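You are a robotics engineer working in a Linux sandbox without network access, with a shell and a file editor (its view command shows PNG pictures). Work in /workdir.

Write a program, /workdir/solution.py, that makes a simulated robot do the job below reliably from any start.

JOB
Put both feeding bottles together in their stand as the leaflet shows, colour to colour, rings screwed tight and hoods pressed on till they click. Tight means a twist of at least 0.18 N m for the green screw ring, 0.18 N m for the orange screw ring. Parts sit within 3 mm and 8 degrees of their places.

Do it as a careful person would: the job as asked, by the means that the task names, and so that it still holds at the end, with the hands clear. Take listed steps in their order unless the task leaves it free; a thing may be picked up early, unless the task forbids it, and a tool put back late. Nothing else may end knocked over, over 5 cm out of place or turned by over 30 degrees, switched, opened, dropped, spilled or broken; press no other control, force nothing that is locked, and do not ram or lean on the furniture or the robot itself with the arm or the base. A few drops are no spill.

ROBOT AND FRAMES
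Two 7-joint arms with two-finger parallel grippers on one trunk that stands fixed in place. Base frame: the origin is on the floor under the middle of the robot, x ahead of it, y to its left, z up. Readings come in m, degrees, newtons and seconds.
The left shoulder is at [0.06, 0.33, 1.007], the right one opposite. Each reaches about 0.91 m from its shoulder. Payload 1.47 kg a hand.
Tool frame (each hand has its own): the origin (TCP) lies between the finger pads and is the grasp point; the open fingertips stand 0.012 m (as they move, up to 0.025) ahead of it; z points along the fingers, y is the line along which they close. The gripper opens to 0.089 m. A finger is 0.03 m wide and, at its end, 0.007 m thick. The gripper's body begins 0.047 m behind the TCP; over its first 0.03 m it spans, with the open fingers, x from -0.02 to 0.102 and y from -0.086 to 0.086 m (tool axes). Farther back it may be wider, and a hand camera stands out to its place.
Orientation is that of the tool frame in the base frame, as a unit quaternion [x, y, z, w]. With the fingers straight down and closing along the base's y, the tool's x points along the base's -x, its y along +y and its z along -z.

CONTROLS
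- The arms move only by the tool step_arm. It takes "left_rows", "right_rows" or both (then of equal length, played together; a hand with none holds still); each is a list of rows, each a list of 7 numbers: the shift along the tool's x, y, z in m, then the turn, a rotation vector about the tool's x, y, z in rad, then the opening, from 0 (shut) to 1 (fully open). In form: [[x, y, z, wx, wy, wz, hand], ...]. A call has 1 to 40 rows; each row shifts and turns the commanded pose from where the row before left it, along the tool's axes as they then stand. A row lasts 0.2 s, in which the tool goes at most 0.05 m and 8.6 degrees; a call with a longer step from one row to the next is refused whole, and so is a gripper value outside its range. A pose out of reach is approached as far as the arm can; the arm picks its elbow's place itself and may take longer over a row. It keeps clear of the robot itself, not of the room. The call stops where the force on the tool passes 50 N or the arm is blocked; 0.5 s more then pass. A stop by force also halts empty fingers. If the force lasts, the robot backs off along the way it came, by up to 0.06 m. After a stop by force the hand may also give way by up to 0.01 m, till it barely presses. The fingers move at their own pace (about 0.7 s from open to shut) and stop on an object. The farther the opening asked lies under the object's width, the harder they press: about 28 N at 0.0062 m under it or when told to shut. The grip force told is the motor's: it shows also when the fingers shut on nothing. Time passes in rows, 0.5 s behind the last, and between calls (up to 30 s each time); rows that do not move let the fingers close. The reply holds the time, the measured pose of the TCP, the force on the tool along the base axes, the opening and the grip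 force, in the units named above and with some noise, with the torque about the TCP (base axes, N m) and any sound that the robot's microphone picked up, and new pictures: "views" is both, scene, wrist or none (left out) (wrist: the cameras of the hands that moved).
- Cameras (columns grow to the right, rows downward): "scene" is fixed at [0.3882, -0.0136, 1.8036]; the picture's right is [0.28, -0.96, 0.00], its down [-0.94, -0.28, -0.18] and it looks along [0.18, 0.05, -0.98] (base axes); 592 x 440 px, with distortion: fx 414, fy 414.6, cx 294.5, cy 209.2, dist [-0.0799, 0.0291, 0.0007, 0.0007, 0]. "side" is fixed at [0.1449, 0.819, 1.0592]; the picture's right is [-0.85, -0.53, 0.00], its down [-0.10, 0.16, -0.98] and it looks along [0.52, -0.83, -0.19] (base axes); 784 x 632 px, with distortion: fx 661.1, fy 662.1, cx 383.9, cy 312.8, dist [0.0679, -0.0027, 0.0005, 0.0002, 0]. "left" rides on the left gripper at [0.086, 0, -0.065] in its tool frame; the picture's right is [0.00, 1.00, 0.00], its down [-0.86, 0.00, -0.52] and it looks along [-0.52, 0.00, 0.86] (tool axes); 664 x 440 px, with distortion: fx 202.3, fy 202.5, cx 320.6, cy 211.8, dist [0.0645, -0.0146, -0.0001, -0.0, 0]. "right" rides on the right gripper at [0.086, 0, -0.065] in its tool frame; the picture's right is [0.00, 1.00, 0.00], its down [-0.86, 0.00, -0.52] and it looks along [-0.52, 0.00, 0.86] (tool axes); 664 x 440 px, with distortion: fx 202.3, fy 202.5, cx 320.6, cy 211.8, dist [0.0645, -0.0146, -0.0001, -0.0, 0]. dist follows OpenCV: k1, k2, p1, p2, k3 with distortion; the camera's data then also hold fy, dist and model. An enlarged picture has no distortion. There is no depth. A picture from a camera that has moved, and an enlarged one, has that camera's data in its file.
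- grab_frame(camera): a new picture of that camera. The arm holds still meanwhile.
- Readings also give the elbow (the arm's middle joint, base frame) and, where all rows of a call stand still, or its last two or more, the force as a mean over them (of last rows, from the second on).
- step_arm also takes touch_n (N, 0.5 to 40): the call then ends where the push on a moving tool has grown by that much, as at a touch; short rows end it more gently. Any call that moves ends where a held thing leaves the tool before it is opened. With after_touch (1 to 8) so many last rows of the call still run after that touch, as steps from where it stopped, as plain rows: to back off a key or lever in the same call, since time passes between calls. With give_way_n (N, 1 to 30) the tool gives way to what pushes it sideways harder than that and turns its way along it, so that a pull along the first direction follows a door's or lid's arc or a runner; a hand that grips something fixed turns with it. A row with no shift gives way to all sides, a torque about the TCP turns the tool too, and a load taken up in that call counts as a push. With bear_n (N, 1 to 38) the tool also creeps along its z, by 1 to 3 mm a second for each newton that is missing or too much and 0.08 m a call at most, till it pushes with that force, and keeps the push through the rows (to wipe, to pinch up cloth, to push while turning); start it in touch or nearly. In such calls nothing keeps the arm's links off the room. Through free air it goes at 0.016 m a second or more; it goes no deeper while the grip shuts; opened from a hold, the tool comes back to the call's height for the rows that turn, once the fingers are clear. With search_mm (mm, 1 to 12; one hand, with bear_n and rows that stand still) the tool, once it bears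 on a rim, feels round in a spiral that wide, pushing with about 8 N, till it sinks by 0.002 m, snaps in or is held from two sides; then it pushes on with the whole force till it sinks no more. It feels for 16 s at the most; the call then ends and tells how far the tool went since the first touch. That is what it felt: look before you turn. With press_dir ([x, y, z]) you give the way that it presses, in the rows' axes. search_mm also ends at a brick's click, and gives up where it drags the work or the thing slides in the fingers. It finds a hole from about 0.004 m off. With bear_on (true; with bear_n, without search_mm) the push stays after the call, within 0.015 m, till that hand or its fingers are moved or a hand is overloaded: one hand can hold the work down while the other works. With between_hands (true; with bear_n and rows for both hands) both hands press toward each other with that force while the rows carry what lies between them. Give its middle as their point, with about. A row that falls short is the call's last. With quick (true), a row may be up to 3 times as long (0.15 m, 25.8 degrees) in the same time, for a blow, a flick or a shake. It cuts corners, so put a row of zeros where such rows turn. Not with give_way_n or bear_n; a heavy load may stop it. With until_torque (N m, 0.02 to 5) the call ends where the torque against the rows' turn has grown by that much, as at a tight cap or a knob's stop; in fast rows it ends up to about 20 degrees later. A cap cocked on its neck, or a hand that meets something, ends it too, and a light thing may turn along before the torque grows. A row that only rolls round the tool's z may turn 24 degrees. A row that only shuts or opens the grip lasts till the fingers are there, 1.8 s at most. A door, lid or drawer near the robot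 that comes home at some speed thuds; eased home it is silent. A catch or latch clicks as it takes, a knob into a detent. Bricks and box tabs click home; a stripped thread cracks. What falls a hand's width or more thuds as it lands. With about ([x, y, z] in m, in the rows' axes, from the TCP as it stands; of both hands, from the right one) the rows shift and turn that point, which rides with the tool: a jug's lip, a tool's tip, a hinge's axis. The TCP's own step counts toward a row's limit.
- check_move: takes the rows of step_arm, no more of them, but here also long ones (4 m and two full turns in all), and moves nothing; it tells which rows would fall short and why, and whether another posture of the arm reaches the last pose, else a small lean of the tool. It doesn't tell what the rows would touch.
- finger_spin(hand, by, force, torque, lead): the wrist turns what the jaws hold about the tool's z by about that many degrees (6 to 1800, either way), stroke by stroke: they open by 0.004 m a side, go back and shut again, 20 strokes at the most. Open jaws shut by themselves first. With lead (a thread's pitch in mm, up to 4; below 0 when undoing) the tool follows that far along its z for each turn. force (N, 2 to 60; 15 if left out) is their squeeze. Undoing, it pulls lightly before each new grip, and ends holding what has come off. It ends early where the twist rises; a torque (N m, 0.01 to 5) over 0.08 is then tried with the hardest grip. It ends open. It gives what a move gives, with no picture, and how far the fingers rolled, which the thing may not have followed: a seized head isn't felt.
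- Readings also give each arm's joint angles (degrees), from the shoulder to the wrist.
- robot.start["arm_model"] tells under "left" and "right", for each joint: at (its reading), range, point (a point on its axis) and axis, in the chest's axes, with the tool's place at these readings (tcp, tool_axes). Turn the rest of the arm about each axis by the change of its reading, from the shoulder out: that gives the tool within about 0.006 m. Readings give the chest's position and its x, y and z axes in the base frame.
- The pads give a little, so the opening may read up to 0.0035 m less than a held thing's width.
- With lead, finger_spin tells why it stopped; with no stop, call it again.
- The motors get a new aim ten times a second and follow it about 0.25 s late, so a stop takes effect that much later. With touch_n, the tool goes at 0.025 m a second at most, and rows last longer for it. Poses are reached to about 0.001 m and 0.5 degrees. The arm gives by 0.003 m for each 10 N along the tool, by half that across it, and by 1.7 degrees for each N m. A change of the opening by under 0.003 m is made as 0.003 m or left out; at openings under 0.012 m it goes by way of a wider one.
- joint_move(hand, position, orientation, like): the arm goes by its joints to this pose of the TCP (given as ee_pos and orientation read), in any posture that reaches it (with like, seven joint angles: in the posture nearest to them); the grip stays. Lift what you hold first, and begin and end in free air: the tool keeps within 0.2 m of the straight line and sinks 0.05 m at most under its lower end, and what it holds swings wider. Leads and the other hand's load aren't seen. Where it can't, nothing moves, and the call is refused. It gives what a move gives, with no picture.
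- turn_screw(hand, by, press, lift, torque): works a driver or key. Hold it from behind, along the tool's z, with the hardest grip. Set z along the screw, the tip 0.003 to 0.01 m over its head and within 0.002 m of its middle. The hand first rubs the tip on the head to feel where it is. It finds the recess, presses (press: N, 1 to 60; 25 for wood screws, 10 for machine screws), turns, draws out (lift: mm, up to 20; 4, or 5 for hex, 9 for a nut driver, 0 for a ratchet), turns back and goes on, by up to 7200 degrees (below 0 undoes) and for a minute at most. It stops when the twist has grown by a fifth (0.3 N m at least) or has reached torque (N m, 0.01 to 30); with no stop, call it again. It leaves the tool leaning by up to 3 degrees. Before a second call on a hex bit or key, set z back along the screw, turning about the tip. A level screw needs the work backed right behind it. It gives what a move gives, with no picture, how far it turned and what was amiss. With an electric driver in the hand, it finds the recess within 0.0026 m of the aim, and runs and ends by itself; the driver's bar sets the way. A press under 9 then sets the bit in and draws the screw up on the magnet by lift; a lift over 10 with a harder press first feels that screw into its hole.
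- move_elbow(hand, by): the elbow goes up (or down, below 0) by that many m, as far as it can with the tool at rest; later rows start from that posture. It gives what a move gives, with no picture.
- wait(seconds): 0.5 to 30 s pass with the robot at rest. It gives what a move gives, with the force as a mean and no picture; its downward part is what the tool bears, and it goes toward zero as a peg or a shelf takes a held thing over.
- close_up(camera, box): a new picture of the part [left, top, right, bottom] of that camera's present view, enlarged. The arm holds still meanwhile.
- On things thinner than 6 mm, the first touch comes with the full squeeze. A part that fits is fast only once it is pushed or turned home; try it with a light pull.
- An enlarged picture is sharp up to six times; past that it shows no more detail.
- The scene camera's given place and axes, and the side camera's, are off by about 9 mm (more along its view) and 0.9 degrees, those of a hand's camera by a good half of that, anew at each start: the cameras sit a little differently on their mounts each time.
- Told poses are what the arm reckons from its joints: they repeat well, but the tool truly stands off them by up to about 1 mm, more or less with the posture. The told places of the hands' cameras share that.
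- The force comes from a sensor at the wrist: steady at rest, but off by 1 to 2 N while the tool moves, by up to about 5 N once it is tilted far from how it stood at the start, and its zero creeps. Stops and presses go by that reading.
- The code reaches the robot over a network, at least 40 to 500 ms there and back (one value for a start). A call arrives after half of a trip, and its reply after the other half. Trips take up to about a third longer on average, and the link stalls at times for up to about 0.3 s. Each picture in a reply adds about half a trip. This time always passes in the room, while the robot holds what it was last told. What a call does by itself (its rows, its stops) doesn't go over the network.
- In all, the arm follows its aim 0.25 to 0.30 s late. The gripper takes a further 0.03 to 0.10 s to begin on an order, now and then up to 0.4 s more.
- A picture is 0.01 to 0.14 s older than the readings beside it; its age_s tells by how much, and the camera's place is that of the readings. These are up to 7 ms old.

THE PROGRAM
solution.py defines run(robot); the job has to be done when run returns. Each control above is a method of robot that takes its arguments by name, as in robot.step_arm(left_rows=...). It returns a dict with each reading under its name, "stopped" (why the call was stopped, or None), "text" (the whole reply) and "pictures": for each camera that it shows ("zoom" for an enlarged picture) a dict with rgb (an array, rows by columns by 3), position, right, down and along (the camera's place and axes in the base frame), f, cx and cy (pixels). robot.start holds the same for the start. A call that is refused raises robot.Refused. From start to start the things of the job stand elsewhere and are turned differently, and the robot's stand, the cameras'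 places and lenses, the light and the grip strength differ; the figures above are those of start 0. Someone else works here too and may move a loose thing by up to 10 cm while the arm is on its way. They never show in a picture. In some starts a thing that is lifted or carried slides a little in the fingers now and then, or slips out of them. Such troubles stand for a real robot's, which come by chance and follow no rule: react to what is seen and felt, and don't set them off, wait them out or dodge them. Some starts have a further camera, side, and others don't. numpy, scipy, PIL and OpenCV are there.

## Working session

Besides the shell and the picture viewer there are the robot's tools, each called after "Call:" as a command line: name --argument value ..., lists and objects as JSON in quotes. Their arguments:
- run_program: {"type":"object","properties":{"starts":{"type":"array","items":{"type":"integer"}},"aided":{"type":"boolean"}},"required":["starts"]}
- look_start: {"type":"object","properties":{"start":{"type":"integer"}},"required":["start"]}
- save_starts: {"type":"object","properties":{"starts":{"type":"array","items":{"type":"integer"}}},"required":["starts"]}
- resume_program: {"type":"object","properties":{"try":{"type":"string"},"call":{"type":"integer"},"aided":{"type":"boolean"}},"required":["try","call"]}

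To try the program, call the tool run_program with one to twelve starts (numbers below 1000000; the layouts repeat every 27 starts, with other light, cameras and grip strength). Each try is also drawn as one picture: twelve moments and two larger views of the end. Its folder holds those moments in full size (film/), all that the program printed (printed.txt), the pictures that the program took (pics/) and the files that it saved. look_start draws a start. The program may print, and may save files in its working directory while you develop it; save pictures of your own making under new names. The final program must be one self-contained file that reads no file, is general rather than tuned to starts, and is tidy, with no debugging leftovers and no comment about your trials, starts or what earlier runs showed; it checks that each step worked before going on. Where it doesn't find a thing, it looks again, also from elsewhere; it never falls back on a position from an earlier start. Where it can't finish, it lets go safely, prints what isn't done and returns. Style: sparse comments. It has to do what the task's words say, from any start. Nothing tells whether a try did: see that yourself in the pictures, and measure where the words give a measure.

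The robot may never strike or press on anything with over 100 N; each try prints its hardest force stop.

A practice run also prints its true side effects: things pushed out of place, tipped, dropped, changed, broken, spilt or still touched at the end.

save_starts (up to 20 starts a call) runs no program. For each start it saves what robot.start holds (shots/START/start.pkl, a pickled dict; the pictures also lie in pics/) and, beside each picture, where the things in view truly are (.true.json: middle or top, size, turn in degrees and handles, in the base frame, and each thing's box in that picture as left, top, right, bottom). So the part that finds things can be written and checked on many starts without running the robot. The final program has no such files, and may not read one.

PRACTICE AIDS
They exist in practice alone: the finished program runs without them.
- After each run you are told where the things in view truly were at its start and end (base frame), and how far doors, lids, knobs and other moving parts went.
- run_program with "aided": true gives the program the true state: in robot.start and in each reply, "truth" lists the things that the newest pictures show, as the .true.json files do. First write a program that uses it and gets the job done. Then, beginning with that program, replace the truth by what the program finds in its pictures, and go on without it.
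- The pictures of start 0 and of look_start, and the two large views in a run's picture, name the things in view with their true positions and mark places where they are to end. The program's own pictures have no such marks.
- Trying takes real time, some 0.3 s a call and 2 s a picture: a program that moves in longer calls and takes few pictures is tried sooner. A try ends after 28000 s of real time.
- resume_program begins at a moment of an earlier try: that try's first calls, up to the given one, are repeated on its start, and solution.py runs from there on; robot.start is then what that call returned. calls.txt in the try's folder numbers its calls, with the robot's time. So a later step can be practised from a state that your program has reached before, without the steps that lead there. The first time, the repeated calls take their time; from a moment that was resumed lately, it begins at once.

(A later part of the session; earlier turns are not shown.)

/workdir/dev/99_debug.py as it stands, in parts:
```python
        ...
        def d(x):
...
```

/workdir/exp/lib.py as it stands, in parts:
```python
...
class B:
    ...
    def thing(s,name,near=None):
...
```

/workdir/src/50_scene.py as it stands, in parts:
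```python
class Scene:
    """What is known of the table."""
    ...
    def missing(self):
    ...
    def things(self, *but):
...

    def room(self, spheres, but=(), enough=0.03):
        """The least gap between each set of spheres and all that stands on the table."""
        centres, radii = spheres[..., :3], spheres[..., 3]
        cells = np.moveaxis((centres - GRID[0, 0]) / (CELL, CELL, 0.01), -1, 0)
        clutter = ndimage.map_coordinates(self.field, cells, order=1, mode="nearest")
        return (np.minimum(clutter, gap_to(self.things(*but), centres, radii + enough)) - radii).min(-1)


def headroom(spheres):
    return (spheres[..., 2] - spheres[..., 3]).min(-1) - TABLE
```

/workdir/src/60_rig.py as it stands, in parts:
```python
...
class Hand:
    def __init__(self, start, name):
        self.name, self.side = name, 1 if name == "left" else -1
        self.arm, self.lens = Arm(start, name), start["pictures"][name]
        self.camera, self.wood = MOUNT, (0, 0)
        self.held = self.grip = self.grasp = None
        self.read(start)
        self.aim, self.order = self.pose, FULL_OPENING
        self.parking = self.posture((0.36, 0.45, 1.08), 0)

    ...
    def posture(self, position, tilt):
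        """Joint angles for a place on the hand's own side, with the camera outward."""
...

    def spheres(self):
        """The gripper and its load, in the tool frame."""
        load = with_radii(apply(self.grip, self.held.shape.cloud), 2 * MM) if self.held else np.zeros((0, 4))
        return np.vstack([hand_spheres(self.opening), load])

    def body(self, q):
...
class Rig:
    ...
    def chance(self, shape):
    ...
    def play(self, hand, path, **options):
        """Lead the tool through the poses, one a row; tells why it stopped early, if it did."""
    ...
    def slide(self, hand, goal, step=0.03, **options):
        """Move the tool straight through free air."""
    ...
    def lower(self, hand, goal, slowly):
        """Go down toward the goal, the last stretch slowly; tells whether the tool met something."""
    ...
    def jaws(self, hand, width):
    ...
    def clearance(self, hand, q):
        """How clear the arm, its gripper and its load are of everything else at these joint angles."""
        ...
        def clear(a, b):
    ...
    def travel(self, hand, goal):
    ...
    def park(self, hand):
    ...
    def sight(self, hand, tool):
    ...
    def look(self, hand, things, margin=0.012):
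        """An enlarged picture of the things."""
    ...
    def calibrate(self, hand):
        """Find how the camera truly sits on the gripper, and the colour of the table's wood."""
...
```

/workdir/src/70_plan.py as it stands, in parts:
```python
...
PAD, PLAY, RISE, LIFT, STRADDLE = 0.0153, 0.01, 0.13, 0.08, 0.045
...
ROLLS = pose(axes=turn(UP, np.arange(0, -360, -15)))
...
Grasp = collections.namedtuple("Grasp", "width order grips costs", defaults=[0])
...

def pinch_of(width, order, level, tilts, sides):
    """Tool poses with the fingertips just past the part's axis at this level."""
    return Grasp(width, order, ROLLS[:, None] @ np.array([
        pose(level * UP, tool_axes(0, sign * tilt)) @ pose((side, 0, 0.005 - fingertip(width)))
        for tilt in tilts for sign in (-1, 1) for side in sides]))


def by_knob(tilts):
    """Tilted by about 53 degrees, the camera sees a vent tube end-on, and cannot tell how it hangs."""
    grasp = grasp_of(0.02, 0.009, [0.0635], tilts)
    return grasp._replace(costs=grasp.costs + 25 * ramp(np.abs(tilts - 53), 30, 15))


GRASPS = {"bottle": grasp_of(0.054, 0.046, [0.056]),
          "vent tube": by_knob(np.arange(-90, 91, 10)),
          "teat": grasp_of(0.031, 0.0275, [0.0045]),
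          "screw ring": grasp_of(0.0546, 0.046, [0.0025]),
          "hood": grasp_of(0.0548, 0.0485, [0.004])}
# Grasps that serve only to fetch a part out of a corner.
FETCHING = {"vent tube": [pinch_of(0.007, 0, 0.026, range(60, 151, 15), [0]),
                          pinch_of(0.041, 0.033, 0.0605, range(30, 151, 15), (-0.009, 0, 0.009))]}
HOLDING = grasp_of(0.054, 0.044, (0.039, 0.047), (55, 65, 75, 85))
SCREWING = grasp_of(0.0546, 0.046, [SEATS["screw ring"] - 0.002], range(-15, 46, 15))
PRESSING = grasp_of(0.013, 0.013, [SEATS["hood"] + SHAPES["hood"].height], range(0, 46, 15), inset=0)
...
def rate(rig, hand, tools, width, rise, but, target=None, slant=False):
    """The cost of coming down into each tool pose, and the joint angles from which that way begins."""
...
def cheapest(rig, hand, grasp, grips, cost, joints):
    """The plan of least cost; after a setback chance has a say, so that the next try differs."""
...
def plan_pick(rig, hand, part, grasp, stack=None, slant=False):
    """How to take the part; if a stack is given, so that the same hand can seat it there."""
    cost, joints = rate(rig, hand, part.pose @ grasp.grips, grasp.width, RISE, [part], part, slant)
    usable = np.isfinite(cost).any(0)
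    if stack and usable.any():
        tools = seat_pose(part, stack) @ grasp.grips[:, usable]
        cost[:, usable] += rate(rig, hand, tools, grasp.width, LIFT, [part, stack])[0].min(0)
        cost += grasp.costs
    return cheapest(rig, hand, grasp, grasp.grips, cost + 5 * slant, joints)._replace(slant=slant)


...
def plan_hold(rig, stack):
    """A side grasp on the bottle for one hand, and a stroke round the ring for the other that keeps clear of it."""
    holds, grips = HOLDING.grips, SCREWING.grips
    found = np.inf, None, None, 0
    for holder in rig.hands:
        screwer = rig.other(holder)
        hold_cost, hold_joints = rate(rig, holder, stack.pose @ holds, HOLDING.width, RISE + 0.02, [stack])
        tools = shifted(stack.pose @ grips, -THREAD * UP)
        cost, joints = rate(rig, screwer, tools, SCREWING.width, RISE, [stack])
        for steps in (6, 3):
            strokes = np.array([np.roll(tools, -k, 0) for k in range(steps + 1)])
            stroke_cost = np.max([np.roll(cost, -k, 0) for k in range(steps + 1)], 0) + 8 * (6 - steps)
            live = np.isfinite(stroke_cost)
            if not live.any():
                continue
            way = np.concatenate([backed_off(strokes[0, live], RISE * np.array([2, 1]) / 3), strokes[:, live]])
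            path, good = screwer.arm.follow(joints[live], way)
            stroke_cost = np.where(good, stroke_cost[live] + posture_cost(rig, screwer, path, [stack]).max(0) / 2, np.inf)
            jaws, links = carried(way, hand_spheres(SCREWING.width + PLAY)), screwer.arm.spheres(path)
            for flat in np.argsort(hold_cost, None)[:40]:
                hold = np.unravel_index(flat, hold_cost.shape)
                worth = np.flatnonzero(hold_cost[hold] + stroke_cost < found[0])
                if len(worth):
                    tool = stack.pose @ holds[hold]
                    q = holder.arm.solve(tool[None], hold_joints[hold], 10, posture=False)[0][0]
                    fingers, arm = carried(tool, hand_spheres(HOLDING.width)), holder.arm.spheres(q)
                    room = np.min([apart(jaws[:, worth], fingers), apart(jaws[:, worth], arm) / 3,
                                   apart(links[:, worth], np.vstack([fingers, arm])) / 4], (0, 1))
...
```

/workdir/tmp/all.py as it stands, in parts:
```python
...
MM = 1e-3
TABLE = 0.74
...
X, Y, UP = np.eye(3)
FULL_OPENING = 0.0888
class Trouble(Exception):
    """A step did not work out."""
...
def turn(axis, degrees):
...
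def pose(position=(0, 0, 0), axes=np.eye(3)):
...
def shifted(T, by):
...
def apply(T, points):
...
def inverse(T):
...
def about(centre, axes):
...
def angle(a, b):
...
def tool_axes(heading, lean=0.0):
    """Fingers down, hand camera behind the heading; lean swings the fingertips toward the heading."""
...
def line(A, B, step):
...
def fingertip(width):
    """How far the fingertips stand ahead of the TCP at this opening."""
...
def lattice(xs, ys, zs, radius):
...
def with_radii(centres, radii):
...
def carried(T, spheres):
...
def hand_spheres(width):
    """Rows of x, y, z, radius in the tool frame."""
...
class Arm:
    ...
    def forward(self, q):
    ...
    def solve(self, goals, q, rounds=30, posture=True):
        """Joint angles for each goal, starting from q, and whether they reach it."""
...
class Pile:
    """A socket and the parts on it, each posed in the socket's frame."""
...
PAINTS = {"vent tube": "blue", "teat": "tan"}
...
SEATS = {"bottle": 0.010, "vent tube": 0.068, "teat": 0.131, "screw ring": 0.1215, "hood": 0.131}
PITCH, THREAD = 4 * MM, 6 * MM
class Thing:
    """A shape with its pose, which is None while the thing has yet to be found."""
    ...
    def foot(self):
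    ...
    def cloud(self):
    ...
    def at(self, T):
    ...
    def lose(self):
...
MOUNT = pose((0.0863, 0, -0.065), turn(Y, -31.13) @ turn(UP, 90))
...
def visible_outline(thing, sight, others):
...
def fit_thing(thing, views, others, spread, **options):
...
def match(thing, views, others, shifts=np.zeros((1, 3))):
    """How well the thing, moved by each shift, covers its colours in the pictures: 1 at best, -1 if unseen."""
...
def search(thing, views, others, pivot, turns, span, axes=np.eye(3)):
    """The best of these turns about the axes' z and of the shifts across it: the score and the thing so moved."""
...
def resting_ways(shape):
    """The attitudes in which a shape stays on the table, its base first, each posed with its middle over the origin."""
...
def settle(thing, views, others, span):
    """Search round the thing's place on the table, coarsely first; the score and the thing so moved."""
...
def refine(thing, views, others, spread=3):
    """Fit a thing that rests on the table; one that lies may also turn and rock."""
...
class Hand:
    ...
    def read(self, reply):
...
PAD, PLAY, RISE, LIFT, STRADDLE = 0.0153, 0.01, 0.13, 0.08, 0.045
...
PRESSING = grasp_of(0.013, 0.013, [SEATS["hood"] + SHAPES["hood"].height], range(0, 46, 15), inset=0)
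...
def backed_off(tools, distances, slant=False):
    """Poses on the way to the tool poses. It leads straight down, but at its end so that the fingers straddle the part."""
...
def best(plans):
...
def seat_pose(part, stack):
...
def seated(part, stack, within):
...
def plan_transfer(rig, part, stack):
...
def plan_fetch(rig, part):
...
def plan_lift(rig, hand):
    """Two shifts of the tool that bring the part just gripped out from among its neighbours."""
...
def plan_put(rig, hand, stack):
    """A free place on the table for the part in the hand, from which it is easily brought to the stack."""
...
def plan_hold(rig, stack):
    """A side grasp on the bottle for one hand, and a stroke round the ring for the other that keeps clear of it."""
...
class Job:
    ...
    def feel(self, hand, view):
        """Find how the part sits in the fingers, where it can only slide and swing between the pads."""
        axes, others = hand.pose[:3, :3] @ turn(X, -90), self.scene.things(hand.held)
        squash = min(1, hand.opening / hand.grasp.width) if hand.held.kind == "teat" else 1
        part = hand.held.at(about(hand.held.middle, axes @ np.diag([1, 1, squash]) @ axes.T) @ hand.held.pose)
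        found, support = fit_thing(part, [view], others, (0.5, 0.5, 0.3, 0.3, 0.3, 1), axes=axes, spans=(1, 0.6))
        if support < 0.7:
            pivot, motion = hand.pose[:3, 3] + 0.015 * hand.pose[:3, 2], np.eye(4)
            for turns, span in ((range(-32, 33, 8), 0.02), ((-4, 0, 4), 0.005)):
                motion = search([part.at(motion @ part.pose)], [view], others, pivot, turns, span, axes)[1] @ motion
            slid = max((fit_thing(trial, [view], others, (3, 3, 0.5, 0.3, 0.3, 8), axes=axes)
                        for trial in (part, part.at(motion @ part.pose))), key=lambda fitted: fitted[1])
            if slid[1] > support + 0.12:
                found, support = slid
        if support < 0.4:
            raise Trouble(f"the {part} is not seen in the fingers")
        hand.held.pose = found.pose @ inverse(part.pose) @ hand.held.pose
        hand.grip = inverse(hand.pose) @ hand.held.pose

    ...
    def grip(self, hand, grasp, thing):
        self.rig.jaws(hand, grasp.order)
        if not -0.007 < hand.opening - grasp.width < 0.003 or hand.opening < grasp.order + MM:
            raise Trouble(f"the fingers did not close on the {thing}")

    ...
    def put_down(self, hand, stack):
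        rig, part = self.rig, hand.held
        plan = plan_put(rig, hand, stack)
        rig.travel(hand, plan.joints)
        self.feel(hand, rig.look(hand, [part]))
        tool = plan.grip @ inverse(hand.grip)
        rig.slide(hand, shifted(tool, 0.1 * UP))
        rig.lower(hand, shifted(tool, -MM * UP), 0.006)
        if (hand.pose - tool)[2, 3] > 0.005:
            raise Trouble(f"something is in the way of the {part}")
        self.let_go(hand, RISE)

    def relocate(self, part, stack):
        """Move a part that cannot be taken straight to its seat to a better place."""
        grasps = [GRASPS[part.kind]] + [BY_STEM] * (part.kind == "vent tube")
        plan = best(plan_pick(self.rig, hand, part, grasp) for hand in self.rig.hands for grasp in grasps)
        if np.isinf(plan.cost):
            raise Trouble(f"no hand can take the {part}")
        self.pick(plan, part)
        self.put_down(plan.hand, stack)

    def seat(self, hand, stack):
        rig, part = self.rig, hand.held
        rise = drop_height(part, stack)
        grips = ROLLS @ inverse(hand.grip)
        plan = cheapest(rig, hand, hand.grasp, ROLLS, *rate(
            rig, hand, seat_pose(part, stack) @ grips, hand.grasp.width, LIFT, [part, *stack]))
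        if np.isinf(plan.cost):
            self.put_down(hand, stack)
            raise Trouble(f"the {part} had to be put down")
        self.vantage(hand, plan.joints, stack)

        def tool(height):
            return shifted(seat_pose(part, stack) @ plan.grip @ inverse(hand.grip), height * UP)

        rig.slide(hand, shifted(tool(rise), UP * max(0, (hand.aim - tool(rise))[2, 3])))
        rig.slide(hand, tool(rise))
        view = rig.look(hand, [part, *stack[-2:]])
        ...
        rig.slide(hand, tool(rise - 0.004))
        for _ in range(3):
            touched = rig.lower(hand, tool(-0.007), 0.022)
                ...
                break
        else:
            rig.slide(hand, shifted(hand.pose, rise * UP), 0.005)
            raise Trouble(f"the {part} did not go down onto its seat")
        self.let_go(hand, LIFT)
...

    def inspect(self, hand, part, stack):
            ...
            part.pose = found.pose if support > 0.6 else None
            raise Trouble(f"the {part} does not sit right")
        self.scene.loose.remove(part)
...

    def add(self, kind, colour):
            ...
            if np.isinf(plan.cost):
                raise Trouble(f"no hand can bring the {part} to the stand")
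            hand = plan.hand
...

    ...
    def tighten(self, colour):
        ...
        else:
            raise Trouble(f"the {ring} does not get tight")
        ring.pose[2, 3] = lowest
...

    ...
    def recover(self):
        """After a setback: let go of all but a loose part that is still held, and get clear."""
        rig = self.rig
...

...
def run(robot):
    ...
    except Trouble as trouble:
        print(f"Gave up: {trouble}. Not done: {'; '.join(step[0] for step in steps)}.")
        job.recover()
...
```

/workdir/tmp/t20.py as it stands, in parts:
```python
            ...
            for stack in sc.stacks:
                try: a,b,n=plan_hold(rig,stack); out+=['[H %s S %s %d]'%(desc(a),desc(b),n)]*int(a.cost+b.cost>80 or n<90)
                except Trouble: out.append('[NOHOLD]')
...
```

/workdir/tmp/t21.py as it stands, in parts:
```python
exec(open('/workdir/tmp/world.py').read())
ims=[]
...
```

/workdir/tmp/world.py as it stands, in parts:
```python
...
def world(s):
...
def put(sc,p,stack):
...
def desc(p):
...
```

View /workdir/tmp/a.png

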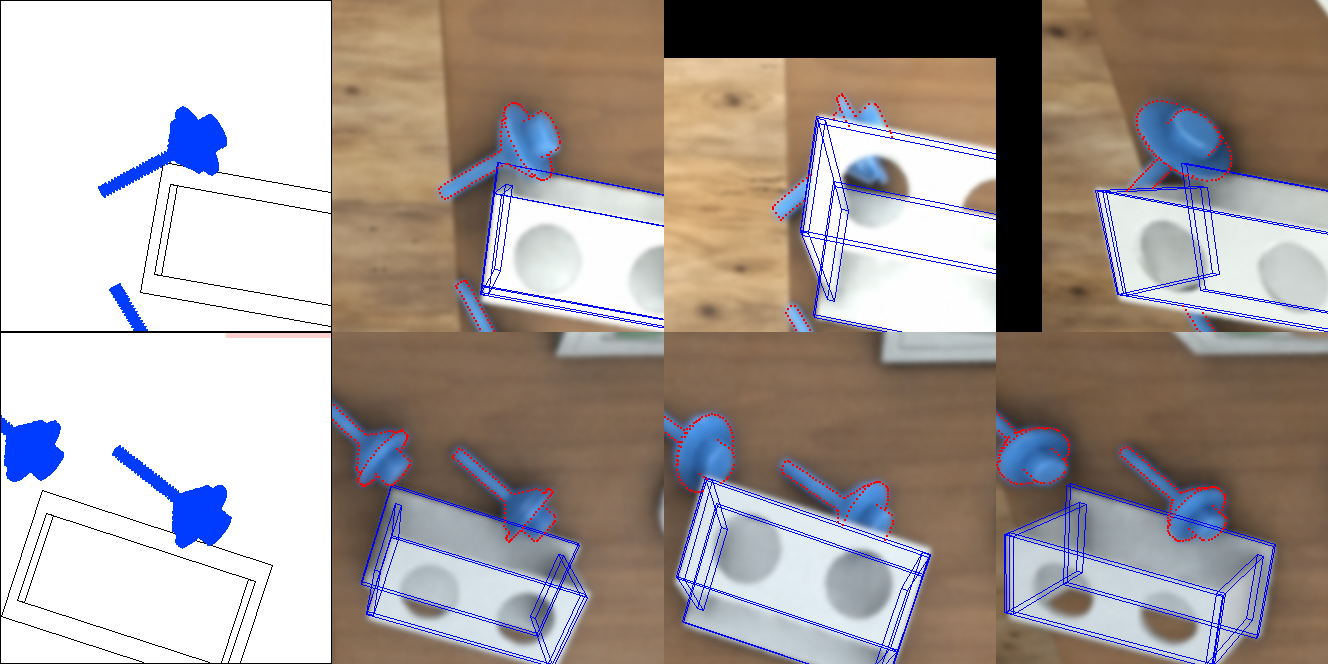

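```bash
cd /workdir; python - <<'E'
f='src/70_plan.py'; s=open(f).read()
a=s.index('def pinch_of'); b=s.index('def by_knob')
s=s[:a]+'''def pinch_of(width, order, levels, depth):
    """Tool poses with the fingertips by this depth past the part's axis, at these levels."""
    variants = list(itertools.product(levels, range(-150, 151, 15), (-0.011, 0, 0.011)))
    grips = [pose(level * UP, tool_axes(0, tilt)) @ pose((side, 0, depth - fingertip(width))) for level, tilt, side in variants]
    return Grasp(width, order, ROLLS[:, None] @ np.array(grips), np.array([400 * abs(side) for *_, side in variants]))


'''+s[b:]
a=s.index('FETCHING = '); b=s.index('HOLDING = ')
s=s[:a]+'''FETCHING = {"vent tube": [pinch_of(0.007, 0, (0.012, 0.022, 0.032), 0.004), pinch_of(0.041, 0.033, [0.0605], 0.006)]}
'''+s[b:]
s=s.replace('''        cost += grasp.costs
    return cheapest(rig, hand, grasp, grasp.grips, cost + 5 * slant, joints)''','''    return cheapest(rig, hand, grasp, grasp.grips, cost + grasp.costs + 5 * slant, joints)''')
open(f,'w').write(s)
E
cat > tmp/t22.py <<'E'
exec(open('/workdir/tmp/world.py').read())
for s in (1,4):
    rig,sc=world(s)
    for p in sc.loose:
        if p.kind=='vent tube':
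            t0=time.time(); print(s,p.middle,[desc(plan_pick(rig,rig.hands[0],p,g,slant=sl)) for g in [GRASPS[p.kind],*FETCHING[p.kind]] for sl in (0,1)],'%.1f'%(time.time()-t0))
rig,sc=world(20)
for kind in list(SEATS)[:4]:
    for stack in sc.stacks: put(sc,next(p for p in sc.loose if p.kind==kind and p.colour==PAINTS.get(kind,stack.colour)),stack)
f=lambda a:' '.join('%2.0f'%min(x,99) if np.isfinite(x) else ' .' for x in a)
st=sc.stacks[1]; print(st.foot,sc.stacks[0].foot)
for h in rig.hands:
    c=rate(rig,h,st.pose@HOLDING.grips,HOLDING.width,RISE+.02,[st])[0]
    print(h.name,'hold'); [print(f(r)) for r in c.T[4:]]
    c=rate(rig,h,st.pose@SCREWING.grips,HOLDING.width,RISE,[st])[0]
    print(h.name,'screw'); [print(f(r)) for r in c.T]
E
python tmp/t22.py
```

```text
1 [0.66 0.43 0.75] ['l w20 t80 c10', 'lS w20 t80 c15', 'l w7 t-45 c10', 'lS w7 t-45 c15', 'l w41 t-75 c3', 'lS w41 t-75 c8'] 2.9
1 [0.76 0.42 0.75] ['-', '-', 'l w7 t135 c48', 'lS w7 t135 c52', '-', '-'] 1.3
4 [0.71 0.42 0.75] ['-', '-', 'l w7 t-75 c5', 'lS w7 t-75 c6', 'l w41 t-75 c1', 'lS w41 t-75 c6'] 2.8
4 [0.67 0.33 0.75] ['-', '-', 'l w7 t-60 c43', 'lS w7 t-60 c46', 'l w41 t-60 c74', 'lS w41 t-60 c78'] 3.5
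[ 0.74 -0.15  0.74] [ 0.77 -0.07  0.74]
left hold
 .  .  .  .  .  .  .  .  .  .  .  . 11 11 39  .  .  .  .  .  .  .  .  .
 .  .  .  .  .  .  .  .  .  .  . 33 14 13 18  .  .  .  .  .  .  .  .  .
 .  .  .  .  .  .  .  .  .  .  . 39 16 16  .  .  .  .  .  .  .  .  .  .
 .  .  .  .  .  .  .  .  .  .  .  . 17  .  .  .  .  .  .  .  .  .  .  .
left screw
 .  .  .  .  .  .  .  .  .  .  .  .  .  .  .  .  .  .  .  .  .  .  .  .
 .  .  .  .  .  .  .  .  .  .  .  .  .  .  .  .  .  .  .  .  .  .  .  .
 .  .  .  .  .  .  .  .  .  .  .  .  .  .  .  .  .  .  .  .  .  .  .  .
 .  .  .  .  .  .  .  .  .  .  .  .  .  .  .  .  .  .  .  .  .  .  .  .
 .  .  .  .  .  .  .  .  .  .  .  . 22  8  7 41 30  .  .  .  .  .  .  .
right hold
 .  .  .  .  .  . 11 12 12 12 11  8 10 12 43  .  .  .  .  .  .  .  .  .
 .  .  .  .  .  . 13 14 14 14 11 10 11 12 21  .  .  .  .  .  .  .  .  .
 .  .  .  .  .  . 15 15 16 17 21  . 21 17  .  .  .  .  .  .  .  .  .  .
 .  .  .  .  .  . 19 26 27 21 25  . 26  .  .  .  .  .  .  .  .  .  .  .
right screw
 8  5  5 10  .  .  .  .  .  .  .  .  .  .  .  .  .  .  . 11  5  5  8 23
 .  .  .  .  .  .  .  .  .  .  .  .  .  .  .  .  .  .  .  .  .  .  .  .
 .  .  .  .  .  .  . 10  4  3  3  2  3  3  4  9  .  .  .  .  .  .  .  .
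 .  .  .  .  .  . 15  7  6  6  5  5  5  6  6  7 13  .  .  .  .  .  .  .
 .  .  .  .  .  . 10 10 10 10  9  7  9 10 10 43 31  .  .  .  .  .  .  .
```

```bash
cd /workdir; python - <<'E'
f='src/70_plan.py'; s=open(f).read()
s=s.replace('''[SEATS["screw ring"] - 0.002], range(-15, 46, 15))''','''[SEATS["screw ring"] - 0.002], (-30, -20, -10, 0, 10, 20, 30, 45, 60))''')
s=s.replace("for steps in (6, 3):","for steps in (6, 4, 2):")
s=s.replace("np.argsort(hold_cost, None)[:40]","np.argsort(hold_cost, None)")
open(f,'w').write(s)
s=open('tmp/t20.py').read()
s=s.replace("a.cost+b.cost>80 or n<90","a.cost+b.cost>60")
open('tmp/t20.py','w').write(s)
E
(python tmp/t20.py $(seq 0 11) > tmp/o1.txt 2>&1 &  python tmp/t20.py $(seq 12 23) > tmp/o2.txt 2>&1; wait); cat tmp/o1.txt tmp/o2.txt | sed 's/v([^;]*;//g' | grep '\['
```

```text
4 22s   [H l w54 t75 c16 S r w55 t30 c46 30]
20 6s [H l w54 t85 c22 S r w55 t30 c53 30]
23 12s [H l w54 t65 c15 S r w55 t30 c57 30]
```

```bash
cd /workdir; for r in runs/022*; do grep -B2 -h "force on the tool changed" $r/printed.txt | grep step_ | sed -E "s/\['stopped in row ([0-9]+).*changed by ([0-9.]+).*/T\1 \2/; s/ +/ /g; s/\. step_//; s/Tz.* op/op/; s/\[ ?[0-9.]+ +-?[0-9.]+ +([0-9.]+) ?\]/z\1/" | awk -v r=${r: -2} '/ T[0-9]/{print r, p, "=>", $0} {p=$0}' | cut -c1-130; done | head -70 | awk 'NR%2' ; grep -h "force on the tool changed" runs/022_start9/printed.txt | head -1
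```

```text
 63   . step_ r 28 [596.8  52.7 831.4] F [0.6 0.2 1. ] Tz 0.01 op 54.0 21.5  ['stopped in row 23 (right hand): the force on the tool changed by as much as was asked; the commanded pose now ']
```

```bash
cd /workdir; cat > tmp/touch.py <<'E'
import sys,re,glob
for f in sorted(glob.glob(f'/workdir/runs/{sys.argv[1]}*/printed.txt')):
    prev=None; out=[]
    for l in open(f):
        m=re.match(r'\s*(\d+)\s+\. (step_|joint) (\w) (\d*)\s*\[(.*?)\] F \[(.*?)\].*op ([\d.]+)',l)
        if not m: continue
        F=[float(x) for x in m[6].split()]; z=float(m[5].split()[2])
        t=re.search(r'stopped in row (\d+) .*force on the tool changed',l)
        if t and prev: out.append('%s:r%s/%s z%.0f op%.0f dF%.1f'%(m[1],t[1],m[4],z,float(m[7]),sum((a-b)**2 for a,b in zip(F,prev))**.5))
        prev=F
    print(f.split('/')[3][-7:],' | '.join(out))
E
python tmp/touch.py 022 | cut -c1-420
```

```text
start54 63:r26/28 z831 op53 dF1.3 | 88:r25/28 z831 op54 dF1.4 | 115:r32/37 z902 op21 dF0.5 | 130:r15/18 z790 op30 dF0.3
start55 65:r24/28 z831 op54 dF0.9 | 91:r24/28 z831 op54 dF1.6 | 121:r33/37 z897 op20 dF0.7
start56 63:r6/28 z847 op53 dF0.6 | 65:r20/24 z829 op53 dF1.0 | 89:r23/28 z828 op54 dF1.1 | 117:r7/37 z951 op20 dF0.4 | 119:r12/32 z918 op20 dF1.3 | 121:r4/24 z917 op20 dF0.2 | 132:r17/37 z916 op20 dF1.1 | 134:r4/23 z917 op20 dF0.6 | 136:r6/24 z917 op20 dF0.3 | 147:r15/37 z923 op20 dF0.5 | 149:r8/15 z922 op20 dF0.3 | 151:r6/13 z920 op20 dF1.0 | 163:r15/18 z790 op29 dF0.5 | 187:r6/37 z955 op21 dF0.2 | 189:r12/34 z920 o
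start57 65:r23/28 z828 op54 dF0.9 | 91:r24/28 z832 op54 dF1.2 | 120:r33/37 z898 op20 dF0.5
start58 64:r25/28 z830 op53 dF0.9 | 91:r24/28 z830 op54 dF1.4 | 114:r28/31 z772 op8 dF0.6 | 159:r31/37 z905 op21 dF1.0 | 161:r10/12 z906 op21 dF0.5
start59 62:r24/28 z831 op53 dF0.9 | 87:r22/28 z828 op53 dF1.1 | 117:r32/37 z889 op21 dF1.4 | 146:r7/37 z894 op8 dF0.9 | 148:r2/36 z893 op8 dF0.6 | 150:r3/36 z892 op8 dF0.6
start60 63:r24/28 z828 op54 dF0.8 | 88:r25/28 z830 op54 dF0.6 | 121:r34/37 z893 op21 dF1.1 | 161:r32/37 z893 op21 dF1.0 | 163:r2/6 z893 op20 dF1.1 | 165:r3/6 z893 op20 dF0.9 | 179:r36/37 z900 op20 dF0.2 | 204:r11/25 z910 op26 dF0.5 | 206:r6/19 z910 op31 dF0.6 | 208:r16/19 z899 op31 dF0.4 | 232:r11/25 z911 op26 dF0.5 | 234:r5/18 z910 op31 dF0.7 | 236:r16/17 z900 op32 dF0.6 | 262:r31/35 z887 op55 dF0.5 | 287:r31/35 z88
start61 64:r26/28 z830 op54 dF0.8 | 89:r23/28 z828 op54 dF0.9 | 116:r34/37 z898 op20 dF0.8 | 129:r12/18 z799 op30 dF1.1
start62 64:r25/28 z831 op54 dF0.7 | 92:r25/28 z830 op54 dF1.0 | 120:r32/37 z899 op21 dF0.4 | 148:r32/37 z901 op21 dF0.4 | 175:r11/25 z915 op26 dF0.6 | 177:r6/19 z914 op31 dF0.9 | 179:r18/19 z903 op31 dF0.6 | 204:r11/25 z914 op26 dF0.7 | 206:r6/19 z914 op30 dF0.8 | 208:r16/19 z903 op31 dF0.9 | 235:r32/35 z892 op55 dF1.2 | 261:r30/35 z887 op55 dF1.1
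_start9 63:r23/28 z831 op54 dF1.3 | 88:r6/28 z847 op53 dF0.2 | 90:r21/25 z828 op53 dF1.0 | 122:r34/37 z899 op21 dF0.2 | 151:r33/37 z895 op20 dF0.4 | 177:r11/25 z910 op30 dF1.1 | 179:r16/19 z898 op31 dF1.0 | 242:r10/25 z911 op26 dF0.2 | 244:r6/19 z910 op26 dF0.4 | 246:r5/19 z910 op26 dF0.3 | 257:r10/25 z909 op31 dF0.1 | 259:r7/18 z909 op31 dF0.3 | 261:r14/17 z899 op31 dF0.6 | 286:r31/35 z886 op55 dF0.9 | 312:r30/35 z8
```

```bash
cd /workdir; python - <<'E'
f='src/50_scene.py'; s=open(f).read()
s=s.replace('''    def room(self''','''    @contextlib.contextmanager
    def supposing(self, gone, added=()):
        """For a while, take it that these loose parts are gone and parts of these kinds sit on the stacks."""
        loose, shapes = self.loose, [stack.shape for stack in self.stacks]
        self.loose = [part for part in loose if part not in gone]
        for stack, kind in itertools.product(self.stacks, added):
            heap(stack, kind)
        try:
            yield
        finally:
            self.loose = loose
            for stack, shape in zip(self.stacks, shapes):
                stack.shape = shape

    def room(self''')
s=s.replace('''def headroom''','''def heap(stack, kind, sunk=0):
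    """Put a part of this kind on top of the stack's model, in place of one that may be there."""
    part = Thing(kind, PAINTS.get(kind, stack.colour), pose((SEATS[kind] - sunk) * UP))
    stack.shape = Pile(*(layer for layer in stack.shape.layers if layer.kind != kind), part)


def headroom''')
open(f,'w').write(s)

f='src/60_rig.py'; s=open(f).read()
s=s.replace('''    def spheres(self):
        """The gripper and its load, in the tool frame."""
        load = with_radii(apply(self.grip, self.held.shape.cloud), 2 * MM) if self.held else np.zeros((0, 4))
        return np.vstack([hand_spheres(self.opening), load])
''','''    def grips(self, grasp):
        """Whether the fingers have stopped on something of the grasp's width."""
        return max(grasp.width - 0.007, grasp.order + 0.5 * MM) < self.opening < grasp.width + 0.003

    def load(self, radius):
        return with_radii(apply(self.grip, self.held.shape.cloud), radius) if self.held else np.zeros((0, 4))

    def spheres(self):
        """The gripper and its load, in the tool frame."""
        return np.vstack([hand_spheres(self.opening), self.load(2 * MM)])
''')
s=s.replace("self.held = self.grip = self.grasp = None","self.held = self.grip = self.grasp = self.haven = None")
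open(f,'w').write(s)
E
cat > src/80_job.py <<'E'


# ---------------------------------------------------------------- the job

# Places from which each hand looks over its side of the table, with the tool's tilt.
OUTLOOKS = (((0.68, 0.11, 1.08), 22), ((0.68, 0.37, 1.08), 22), ((0.63, 0.37, 1.07), 8),
            ((0.63, 0.11, 1.07), 8), ((0.46, 0.11, 1.06), 12), ((0.46, 0.37, 1.06), 12))
SNUG, TIGHT, AWKWARD = 0.08, 0.29, 45


class Job:
    def __init__(self, robot):
        self.scene = Scene()
        self.rig = Rig(robot, self.scene)

    # ------------------------------------------------------------ looking

    def survey(self):
        """Look over the whole table: check what is known, find what is missing, and map the rest."""
        rig, scene, views = self.rig, self.scene, []
        for hand in rig.hands:
            rig.park(rig.other(hand))
            if hand.camera is MOUNT:
                rig.calibrate(hand)
            for place, tilt in OUTLOOKS:
                aside = np.clip(rig.chance(3) / 100, (-0.04, -0.04, 0), (0.01, 0.04, 0.02))
                rig.travel(hand, hand.posture(place + aside, tilt))
                views.append(rig.view(hand, [100, 0, 540, 292]))
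                views[-1].robot = np.vstack([views[-1].robot, carried(hand.pose, hand.load(0.008))])
        with scene.supposing(gone=[hand.held for hand in rig.hands]):
            scene.update(views)
        if any(stack.pose is None for stack in scene.stacks):
            raise Trouble("the stand is not to be seen")

    def pinpoint(self, view, thing, span):
        """Find a loose part or a stack again near its place, if the picture shows enough of it."""
        scene, others = self.scene, self.scene.things(thing)
        if len(visible_outline(thing, view, others)[0]) < 25:
            return
        found, support = refine(thing, [view], others)
        if support < 0.7:
            trial = settle(thing, [view], others, span)[1]
            found, support = max(refine(trial, [view], others), (found, support), key=lambda fitted: fitted[1])
        moved = np.linalg.norm(found.middle - thing.middle) > 7 * MM or angle(found.axis, thing.axis) > 12
        if support < 0.45 or (moved and thing in scene.stacks):
            thing.lose()
            raise Trouble(f"the {thing} is not where it was")
        thing.pose = found.pose
        if moved:
            raise Trouble(f"the {thing} has moved")

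    def feel(self, hand, view):
        """Find how the part sits in the fingers, where it can only slide and swing between the pads."""
        if not hand.grips(hand.grasp):
            raise Trouble(f"the {hand.held} has slipped out")
        axes, others = hand.pose[:3, :3] @ turn(X, -90), self.scene.things(hand.held)
        squash = min(1, hand.opening / hand.grasp.width) if hand.held.kind == "teat" else 1
        part = hand.held.at(about(hand.held.middle, axes @ np.diag([1, 1, squash]) @ axes.T) @ hand.held.pose)
        found, support = fit_thing(part, [view], others, (0.5, 0.5, 0.3, 0.3, 0.3, 1), axes=axes, spans=(1, 0.6))
        pivot = hand.pose[:3, 3] + 0.015 * hand.pose[:3, 2]
        for swing, enough in ((0, 0.85), (32, 0.7), (96, 0.45)):
            if support < enough:
                trial = part
                for turns, span in ((range(-swing, swing + 1, 8), 0.02), ((-4, 0, 4), 0.005)) if swing else ():
                    trial = search(trial, [view], others, pivot, turns, span, axes)[1]
                trial, more = fit_thing(trial, [view], others, (3, 3, 0.5, 0.3, 0.3, 8), axes=axes)
                if more > support + 0.08 + 0.004 * angle(trial.axis, part.axis):
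                    found, support = trial, more
        if support < 0.4:
            raise Trouble(f"the {part} is not seen in the fingers")
        hand.held.pose = found.pose @ inverse(part.pose) @ hand.held.pose
        hand.grip = inverse(hand.pose) @ hand.held.pose

    def vantage(self, hand, joints, stack):
        """Go to the posture, or to one near it from which the hand's camera sees more, and find the stack again."""
        rig, tool = self.rig, hand.arm.forward(joints)
        ways = np.array([-0.12 * tool[:3, 2] * (1, 1, 0), 0.09 * tool[:3, 1], 0.05 * UP])
        offsets = lattice((0, 1), (0, -1, 1), (0, 1), 0)[:, :3] @ ways
        tools = shifted(tool, offsets)
        postures, reached = hand.arm.solve(tools, joints, 10, posture=False)
        seen = np.zeros(len(tools))
        for k in np.flatnonzero(reached & (rig.clearance(hand, postures) > 0.01)):
            load = [hand.held.at(tools[k] @ hand.grip)] if hand.held else []
            seen[k] = len(visible_outline(stack, rig.sight(hand, tools[k]), self.scene.things(stack, hand.held) + load)[0])
        rig.travel(hand, postures[np.argmax(np.minimum(seen, 150) / (1 + 8 * np.linalg.norm(offsets, axis=1)))])
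        self.regard(hand, stack)

    def regard(self, hand, stack):
        view = self.rig.look(hand, [stack, hand.held] if hand.held else [stack])
        if hand.held:
            self.feel(hand, view)
        self.pinpoint(view, stack, 0.02)

    # ------------------------------------------------------------ handling parts

    def grip(self, hand, grasp, thing):
        self.rig.jaws(hand, grasp.order)
        if not hand.grips(grasp):
            raise Trouble(f"the fingers did not close on the {thing}")

    def let_go(self, hand, rise):
        hand.held = None
        self.rig.jaws(hand, min(hand.opening + PLAY + 2 * MM, FULL_OPENING))
        for goal in backed_off(hand.pose, np.array([STRADDLE, rise])):
            self.rig.slide(hand, goal, 0.015)

    def pick(self, plan, part):
        rig, hand = self.rig, plan.hand
        rig.park(rig.other(hand))
        rig.jaws(hand, plan.grasp.width + PLAY)
        rig.travel(hand, plan.joints)
        self.pinpoint(rig.look(hand, [part], 0.04), part, 0.02)
        tool = part.pose @ plan.grip
        near = max(STRADDLE, part.cloud[:, 2].max() - TABLE + 0.012 - headroom(carried(tool, hand.spheres())))
        rig.slide(hand, backed_off(tool, near, plan.slant), 0.005, touch_n=5)
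        self.pinpoint(rig.look(hand, [part]), part, 0.008)
        tool = part.pose @ plan.grip
        hand.haven = backed_off(tool, near, plan.slant)
        rig.slide(hand, hand.haven)
        rig.slide(hand, tool, 0.003, touch_n=4)
        self.grip(hand, plan.grasp, part)
        hand.held, hand.grasp, hand.grip = part, plan.grasp, inverse(hand.pose) @ part.pose
        hand.grip[1, 3] = inverse(plan.grip)[1, 3]
        hand.haven, top = shifted(hand.aim, np.array(plan_lift(rig, hand)))
        rig.slide(hand, hand.haven, 0.005, touch_n=6)
        hand.haven = None
        rig.slide(hand, top, 0.015)
        self.feel(hand, rig.look(hand, [part]))

    def put_down(self, hand, stack):
        rig, part = self.rig, hand.held
        plan = plan_put(rig, hand, stack)
        rig.travel(hand, plan.joints)
        with contextlib.suppress(Trouble):
            self.feel(hand, rig.look(hand, [part]))
        tool = plan.grip @ inverse(hand.grip)
        rig.slide(hand, shifted(tool, 0.1 * UP))
        rig.lower(hand, shifted(tool, -MM * UP), 0.006)
        resting = min(plan.grip[2, 3] - way[2, 3] for way in resting_ways(part.shape) if angle(way[:3, 2], UP) + 5 > angle(part.axis, UP))
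        if (hand.pose - tool)[2, 3] > 0.03:
            raise Trouble(f"something is in the way of the {part}")
        self.let_go(hand, RISE)
        part.pose = min((way for way in resting_ways(part.shape)), key=lambda way: abs(angle(way[:3, 2], UP) - angle(part.axis, UP)))
        part.pose = shifted(plan.grip, UP * (part.pose - plan.grip)[2, 3])

    def relocate(self, part, stack, plan):
        """Move a part to a place from which it is more easily brought to the stack."""
        self.pick(plan, part)
        self.put_down(plan.hand, stack)

    def make_room(self, part, stack):
        """Move away a neighbour that keeps the hands from the part."""
        others = [other for other in self.scene.loose if other is not part and other.pose is not None]
        for other in sorted(others, key=lambda other: np.linalg.norm(other.middle - part.middle))[:3]:
            with self.scene.supposing(gone=[other]):
                helps = np.isfinite(plan_fetch(self.rig, part).cost)
            plan = plan_fetch(self.rig, other) if helps else None
            if plan and np.isfinite(plan.cost):
                return self.relocate(other, stack, plan)
        raise Trouble(f"no hand can take the {part}")

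    def clear_way(self):
        """Bring forward the parts that the growing stacks would put out of reach."""
        rig, scene, kinds = self.rig, self.scene, list(SEATS)
        for part in [part for part in scene.loose if part.kind != "bottle" and part.pose is not None]:
            earlier = kinds[:kinds.index(part.kind)]
            with scene.supposing([other for other in scene.loose if other.kind in earlier], earlier + [part.kind]):
                later = plan_fetch(rig, part).cost
            if later > AWKWARD and (plan := plan_fetch(rig, part)).cost < later - 20:
                self.relocate(part, scene.stacks[0], plan)

    def seat(self, hand, stack):
        rig, part = self.rig, hand.held
        rise = stack.shape.height + 0.012 - SEATS[part.kind]
        plan = cheapest(rig, hand, hand.grasp, ROLLS, *rate(
            rig, hand, seat_pose(part, stack) @ ROLLS @ inverse(hand.grip), hand.grasp.width, LIFT, [part, stack]))
        if np.isinf(plan.cost) or not leaves_room(hand, stack):
            self.put_down(hand, stack)
            raise Trouble(f"the {part} had to be put down")
        self.vantage(hand, plan.joints, stack)

        def tool(height):
            return shifted(seat_pose(part, stack) @ plan.grip @ inverse(hand.grip), height * UP)

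        rig.slide(hand, shifted(tool(rise), UP * max(0, (hand.aim - tool(rise))[2, 3])))
        rig.slide(hand, tool(rise))
        self.regard(hand, stack)
        hand.haven = tool(rise)
        rig.slide(hand, tool(rise - 0.004))
        rig.sounds.clear()
        for _ in range(4):
            touched = rig.lower(hand, tool(-0.007), 0.022)
            self.feel(hand, rig.look(hand, [part]))
            if touched and seated(part, stack, 3.5 * MM):
                break
        else:
            raise Trouble(f"the {part} did not go down onto its seat")
        hand.haven = None
        self.let_go(hand, LIFT)
        self.inspect(hand, part, stack)

    def inspect(self, hand, part, stack):
        """See that a part just let go sits on its seat."""
        part.pose = seat_pose(part, stack)
        found, support = fit_thing(part, [self.rig.look(hand, [part])], self.scene.things(part), (1.5, 1.5, 1.5, 2, 2, 0))
        part.pose = found.pose
        if support < 0.45 or not seated(part, stack, 3.5 * MM):
            part.lose()
            raise Trouble(f"the {part} does not sit right")

    def add(self, kind, stack):
        """Bring a part of this kind onto the stack."""
        rig, scene = self.rig, self.scene
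        parts = [part for part in scene.loose if part.pose is not None
                 and (part.kind, part.colour) == (kind, PAINTS.get(kind, stack.colour))]
        for hand in rig.hands:
            if hand.held and (hand.held not in parts or hand.grasp is not GRASPS[kind] or rig.setbacks % 3 == 2):
                self.put_down(hand, stack)
        if not parts:
            raise Trouble(f"no {kind} for the {stack} is to be seen")
        hand = next((hand for hand in rig.hands if hand.held), None)
        part = hand.held if hand else next((part for part in parts if seated(part, stack, 3.5 * MM)), None)
        if not part:
            plan, part = min(((plan_transfer(rig, part, stack), part) for part in parts), key=lambda pair: pair[0].cost)
            if plan.cost > AWKWARD:
                fetch, part = min(((plan_fetch(rig, part), part) for part in parts), key=lambda pair: pair[0].cost)
                if np.isinf(fetch.cost):
                    self.make_room(part, stack)
                    return self.add(kind, stack)
                if fetch.cost < plan.cost - 15:
                    self.relocate(part, stack, fetch)
                plan, part = min(((plan_transfer(rig, part, stack), part) for part in parts), key=lambda pair: pair[0].cost)
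            if np.isinf(plan.cost):
                raise Trouble(f"no hand can bring the {part} to the stand")
            hand = plan.hand
            self.pick(plan, part)
        if hand:
            self.seat(hand, stack)
        scene.loose.remove(part)
        heap(stack, kind)

    # ------------------------------------------------------------ working on a stack

    def reach(self, plan, stack, rise):
        """Look at the stack and come down to this height over the planned pose."""
        rig, hand = self.rig, plan.hand
        rig.jaws(hand, plan.grasp.width + PLAY)
        self.vantage(hand, plan.joints, stack)
        tool = stack.pose @ plan.grip
        rig.slide(hand, shifted(tool, UP * (hand.aim - tool)[2, 3]))
        rig.slide(hand, shifted(tool, rise * UP), 0.005, touch_n=5)

    def tighten(self, stack):
        """One hand holds the bottle while the other turns the ring, in short steps with the twist read after each."""
        rig, ring = self.rig, stack.shape.layers[-1]
        hold, screw, stroke = plan_hold(rig, stack)
        holder, hand, sunk = hold.hand, screw.hand, SEATS[ring.kind] - ring.foot[2]
        rig.park(hand)
        self.reach(hold, stack, 0)
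        self.grip(holder, HOLDING, f"{stack.colour} bottle")
        self.reach(screw, stack, -sunk)

        def tool(degrees, depth):
            return stack.pose @ pose(-min(depth, THREAD + MM) * UP, turn(UP, -degrees)) @ screw.grip

        def twist():
            return (hand.torque + np.cross(hand.pose[:3, 3] - stack.foot, hand.force))[2]

        snug, most = sunk > 0, 0
        for _ in range(1100 // stroke):
            self.grip(hand, SCREWING, ring)
            slack, turned = twist(), 0
            while turned < stroke and most < TIGHT:
                way = turned + np.array([3] if snug else [5, 10, 15] if stroke - turned > 14 else [stroke - turned])
                rig.slide_through = None
                if rig.play(hand, [tool(degrees, sunk + PITCH * degrees / 360) for degrees in way]):
                    raise Trouble(f"the hand was stopped at the {ring}")
                turned, most = way[-1], twist() - slack
                snug = most > SNUG or (snug and turned < 15)
            sunk = THREAD if most >= TIGHT else min(sunk + PITCH * turned / 360, THREAD)
            heap(stack, ring.kind, sunk)
            rig.jaws(hand, SCREWING.width + PLAY)
            if most >= TIGHT:
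                break
            rig.play(hand, [tool(degrees, sunk) for degrees in np.linspace(turned, 0, 2 + int(turned / 7.5))[1:]])
        else:
            raise Trouble(f"the {ring} does not get tight")
        self.let_go(hand, RISE)
        rig.park(hand)
        self.let_go(holder, RISE + 0.02)

    def press(self, stack):
        """Push on the hood with the fingertips, harder bit by bit, till it clicks."""
        rig = self.rig

        def clicked():
            return any("snap" in sound for sound in rig.sounds)

        plan = best(cheapest(rig, hand, PRESSING, PRESSING.grips, *rate(
            rig, hand, stack.pose @ PRESSING.grips, PRESSING.width, 0.05, [stack])) for hand in rig.hands)
        if np.isinf(plan.cost):
            raise Trouble(f"no hand can press the {stack.colour} hood")
        hand = plan.hand
        rig.park(rig.other(hand))
        self.reach(plan, stack, 0.015)
        rig.jaws(hand, PRESSING.order)
        free = hand.force[2]
        rig.lower(hand, shifted(hand.aim, -0.02 * UP), 0.02)
        for _ in range(24):
            if clicked() or hand.force[2] - free > 44:
                break
            rig.play(hand, [shifted(hand.aim, -MM * UP)])
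        rig.slide(hand, shifted(hand.pose, 0.04 * UP), 0.005)
        if not clicked():
            raise Trouble(f"the {stack.colour} hood did not click")

    # ------------------------------------------------------------ the order of work

    def recover(self):
        """After a setback: let go of all but a loose part that is still held, and get clear."""
        rig = self.rig
        for hand in sorted(rig.hands, key=lambda hand: -hand.pose[2, 3]):
            if hand.held and not hand.grips(hand.grasp):
                hand.held.lose()
                hand.held = None
            if not hand.held and hand.order < hand.opening - 0.5 * MM:
                rig.jaws(hand, min(hand.opening + PLAY, FULL_OPENING))
            if hand.haven is not None:
                haven, hand.haven = hand.haven, None
                rig.play(hand, line(hand.aim, haven, 0.005))
            rise = 0.2 - headroom(carried(hand.pose, hand.spheres()))
            if rise > 0:
                rig.play(hand, line(hand.aim, shifted(hand.pose, rise * UP), 0.01))
                hand.aim = hand.pose

    def persist(self, step, *arguments):
        for self.rig.setbacks in range(8):
            try:
                if self.rig.setbacks:
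                    self.recover()
                if self.scene.missing() or self.rig.setbacks == 4:
                    self.survey()
                return step(*arguments)
            except Trouble as trouble:
                reason = trouble
        raise reason

    def steps(self):
        yield "parts behind the stand brought forward", self.clear_way
        stacks = self.scene.stacks
        for kind in SEATS:
            for stack in stacks:
                yield f"{kind} on the {stack.colour} side", self.add, kind, stack
                if kind == "hood":
                    yield f"{stack.colour} hood pressed on", self.press, stack
            if kind == "screw ring":
                for stack in stacks:
                    yield f"{stack.colour} ring screwed tight", self.tighten, stack


def run(robot):
    job = Job(robot)
    steps = list(job.steps())
    try:
        while steps:
            job.persist(*steps[0][1:])
            steps.pop(0)
    except Trouble as trouble:
        print(f"Gave up: {trouble}. Not done: {'; '.join(step[0] for step in steps)}.")
    for hand in job.rig.hands:
        with contextlib.suppress(Trouble):
            job.recover()
            if hand.held:
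                job.put_down(hand, None)
            job.rig.park(hand)
E
```

```text
(no output)
```

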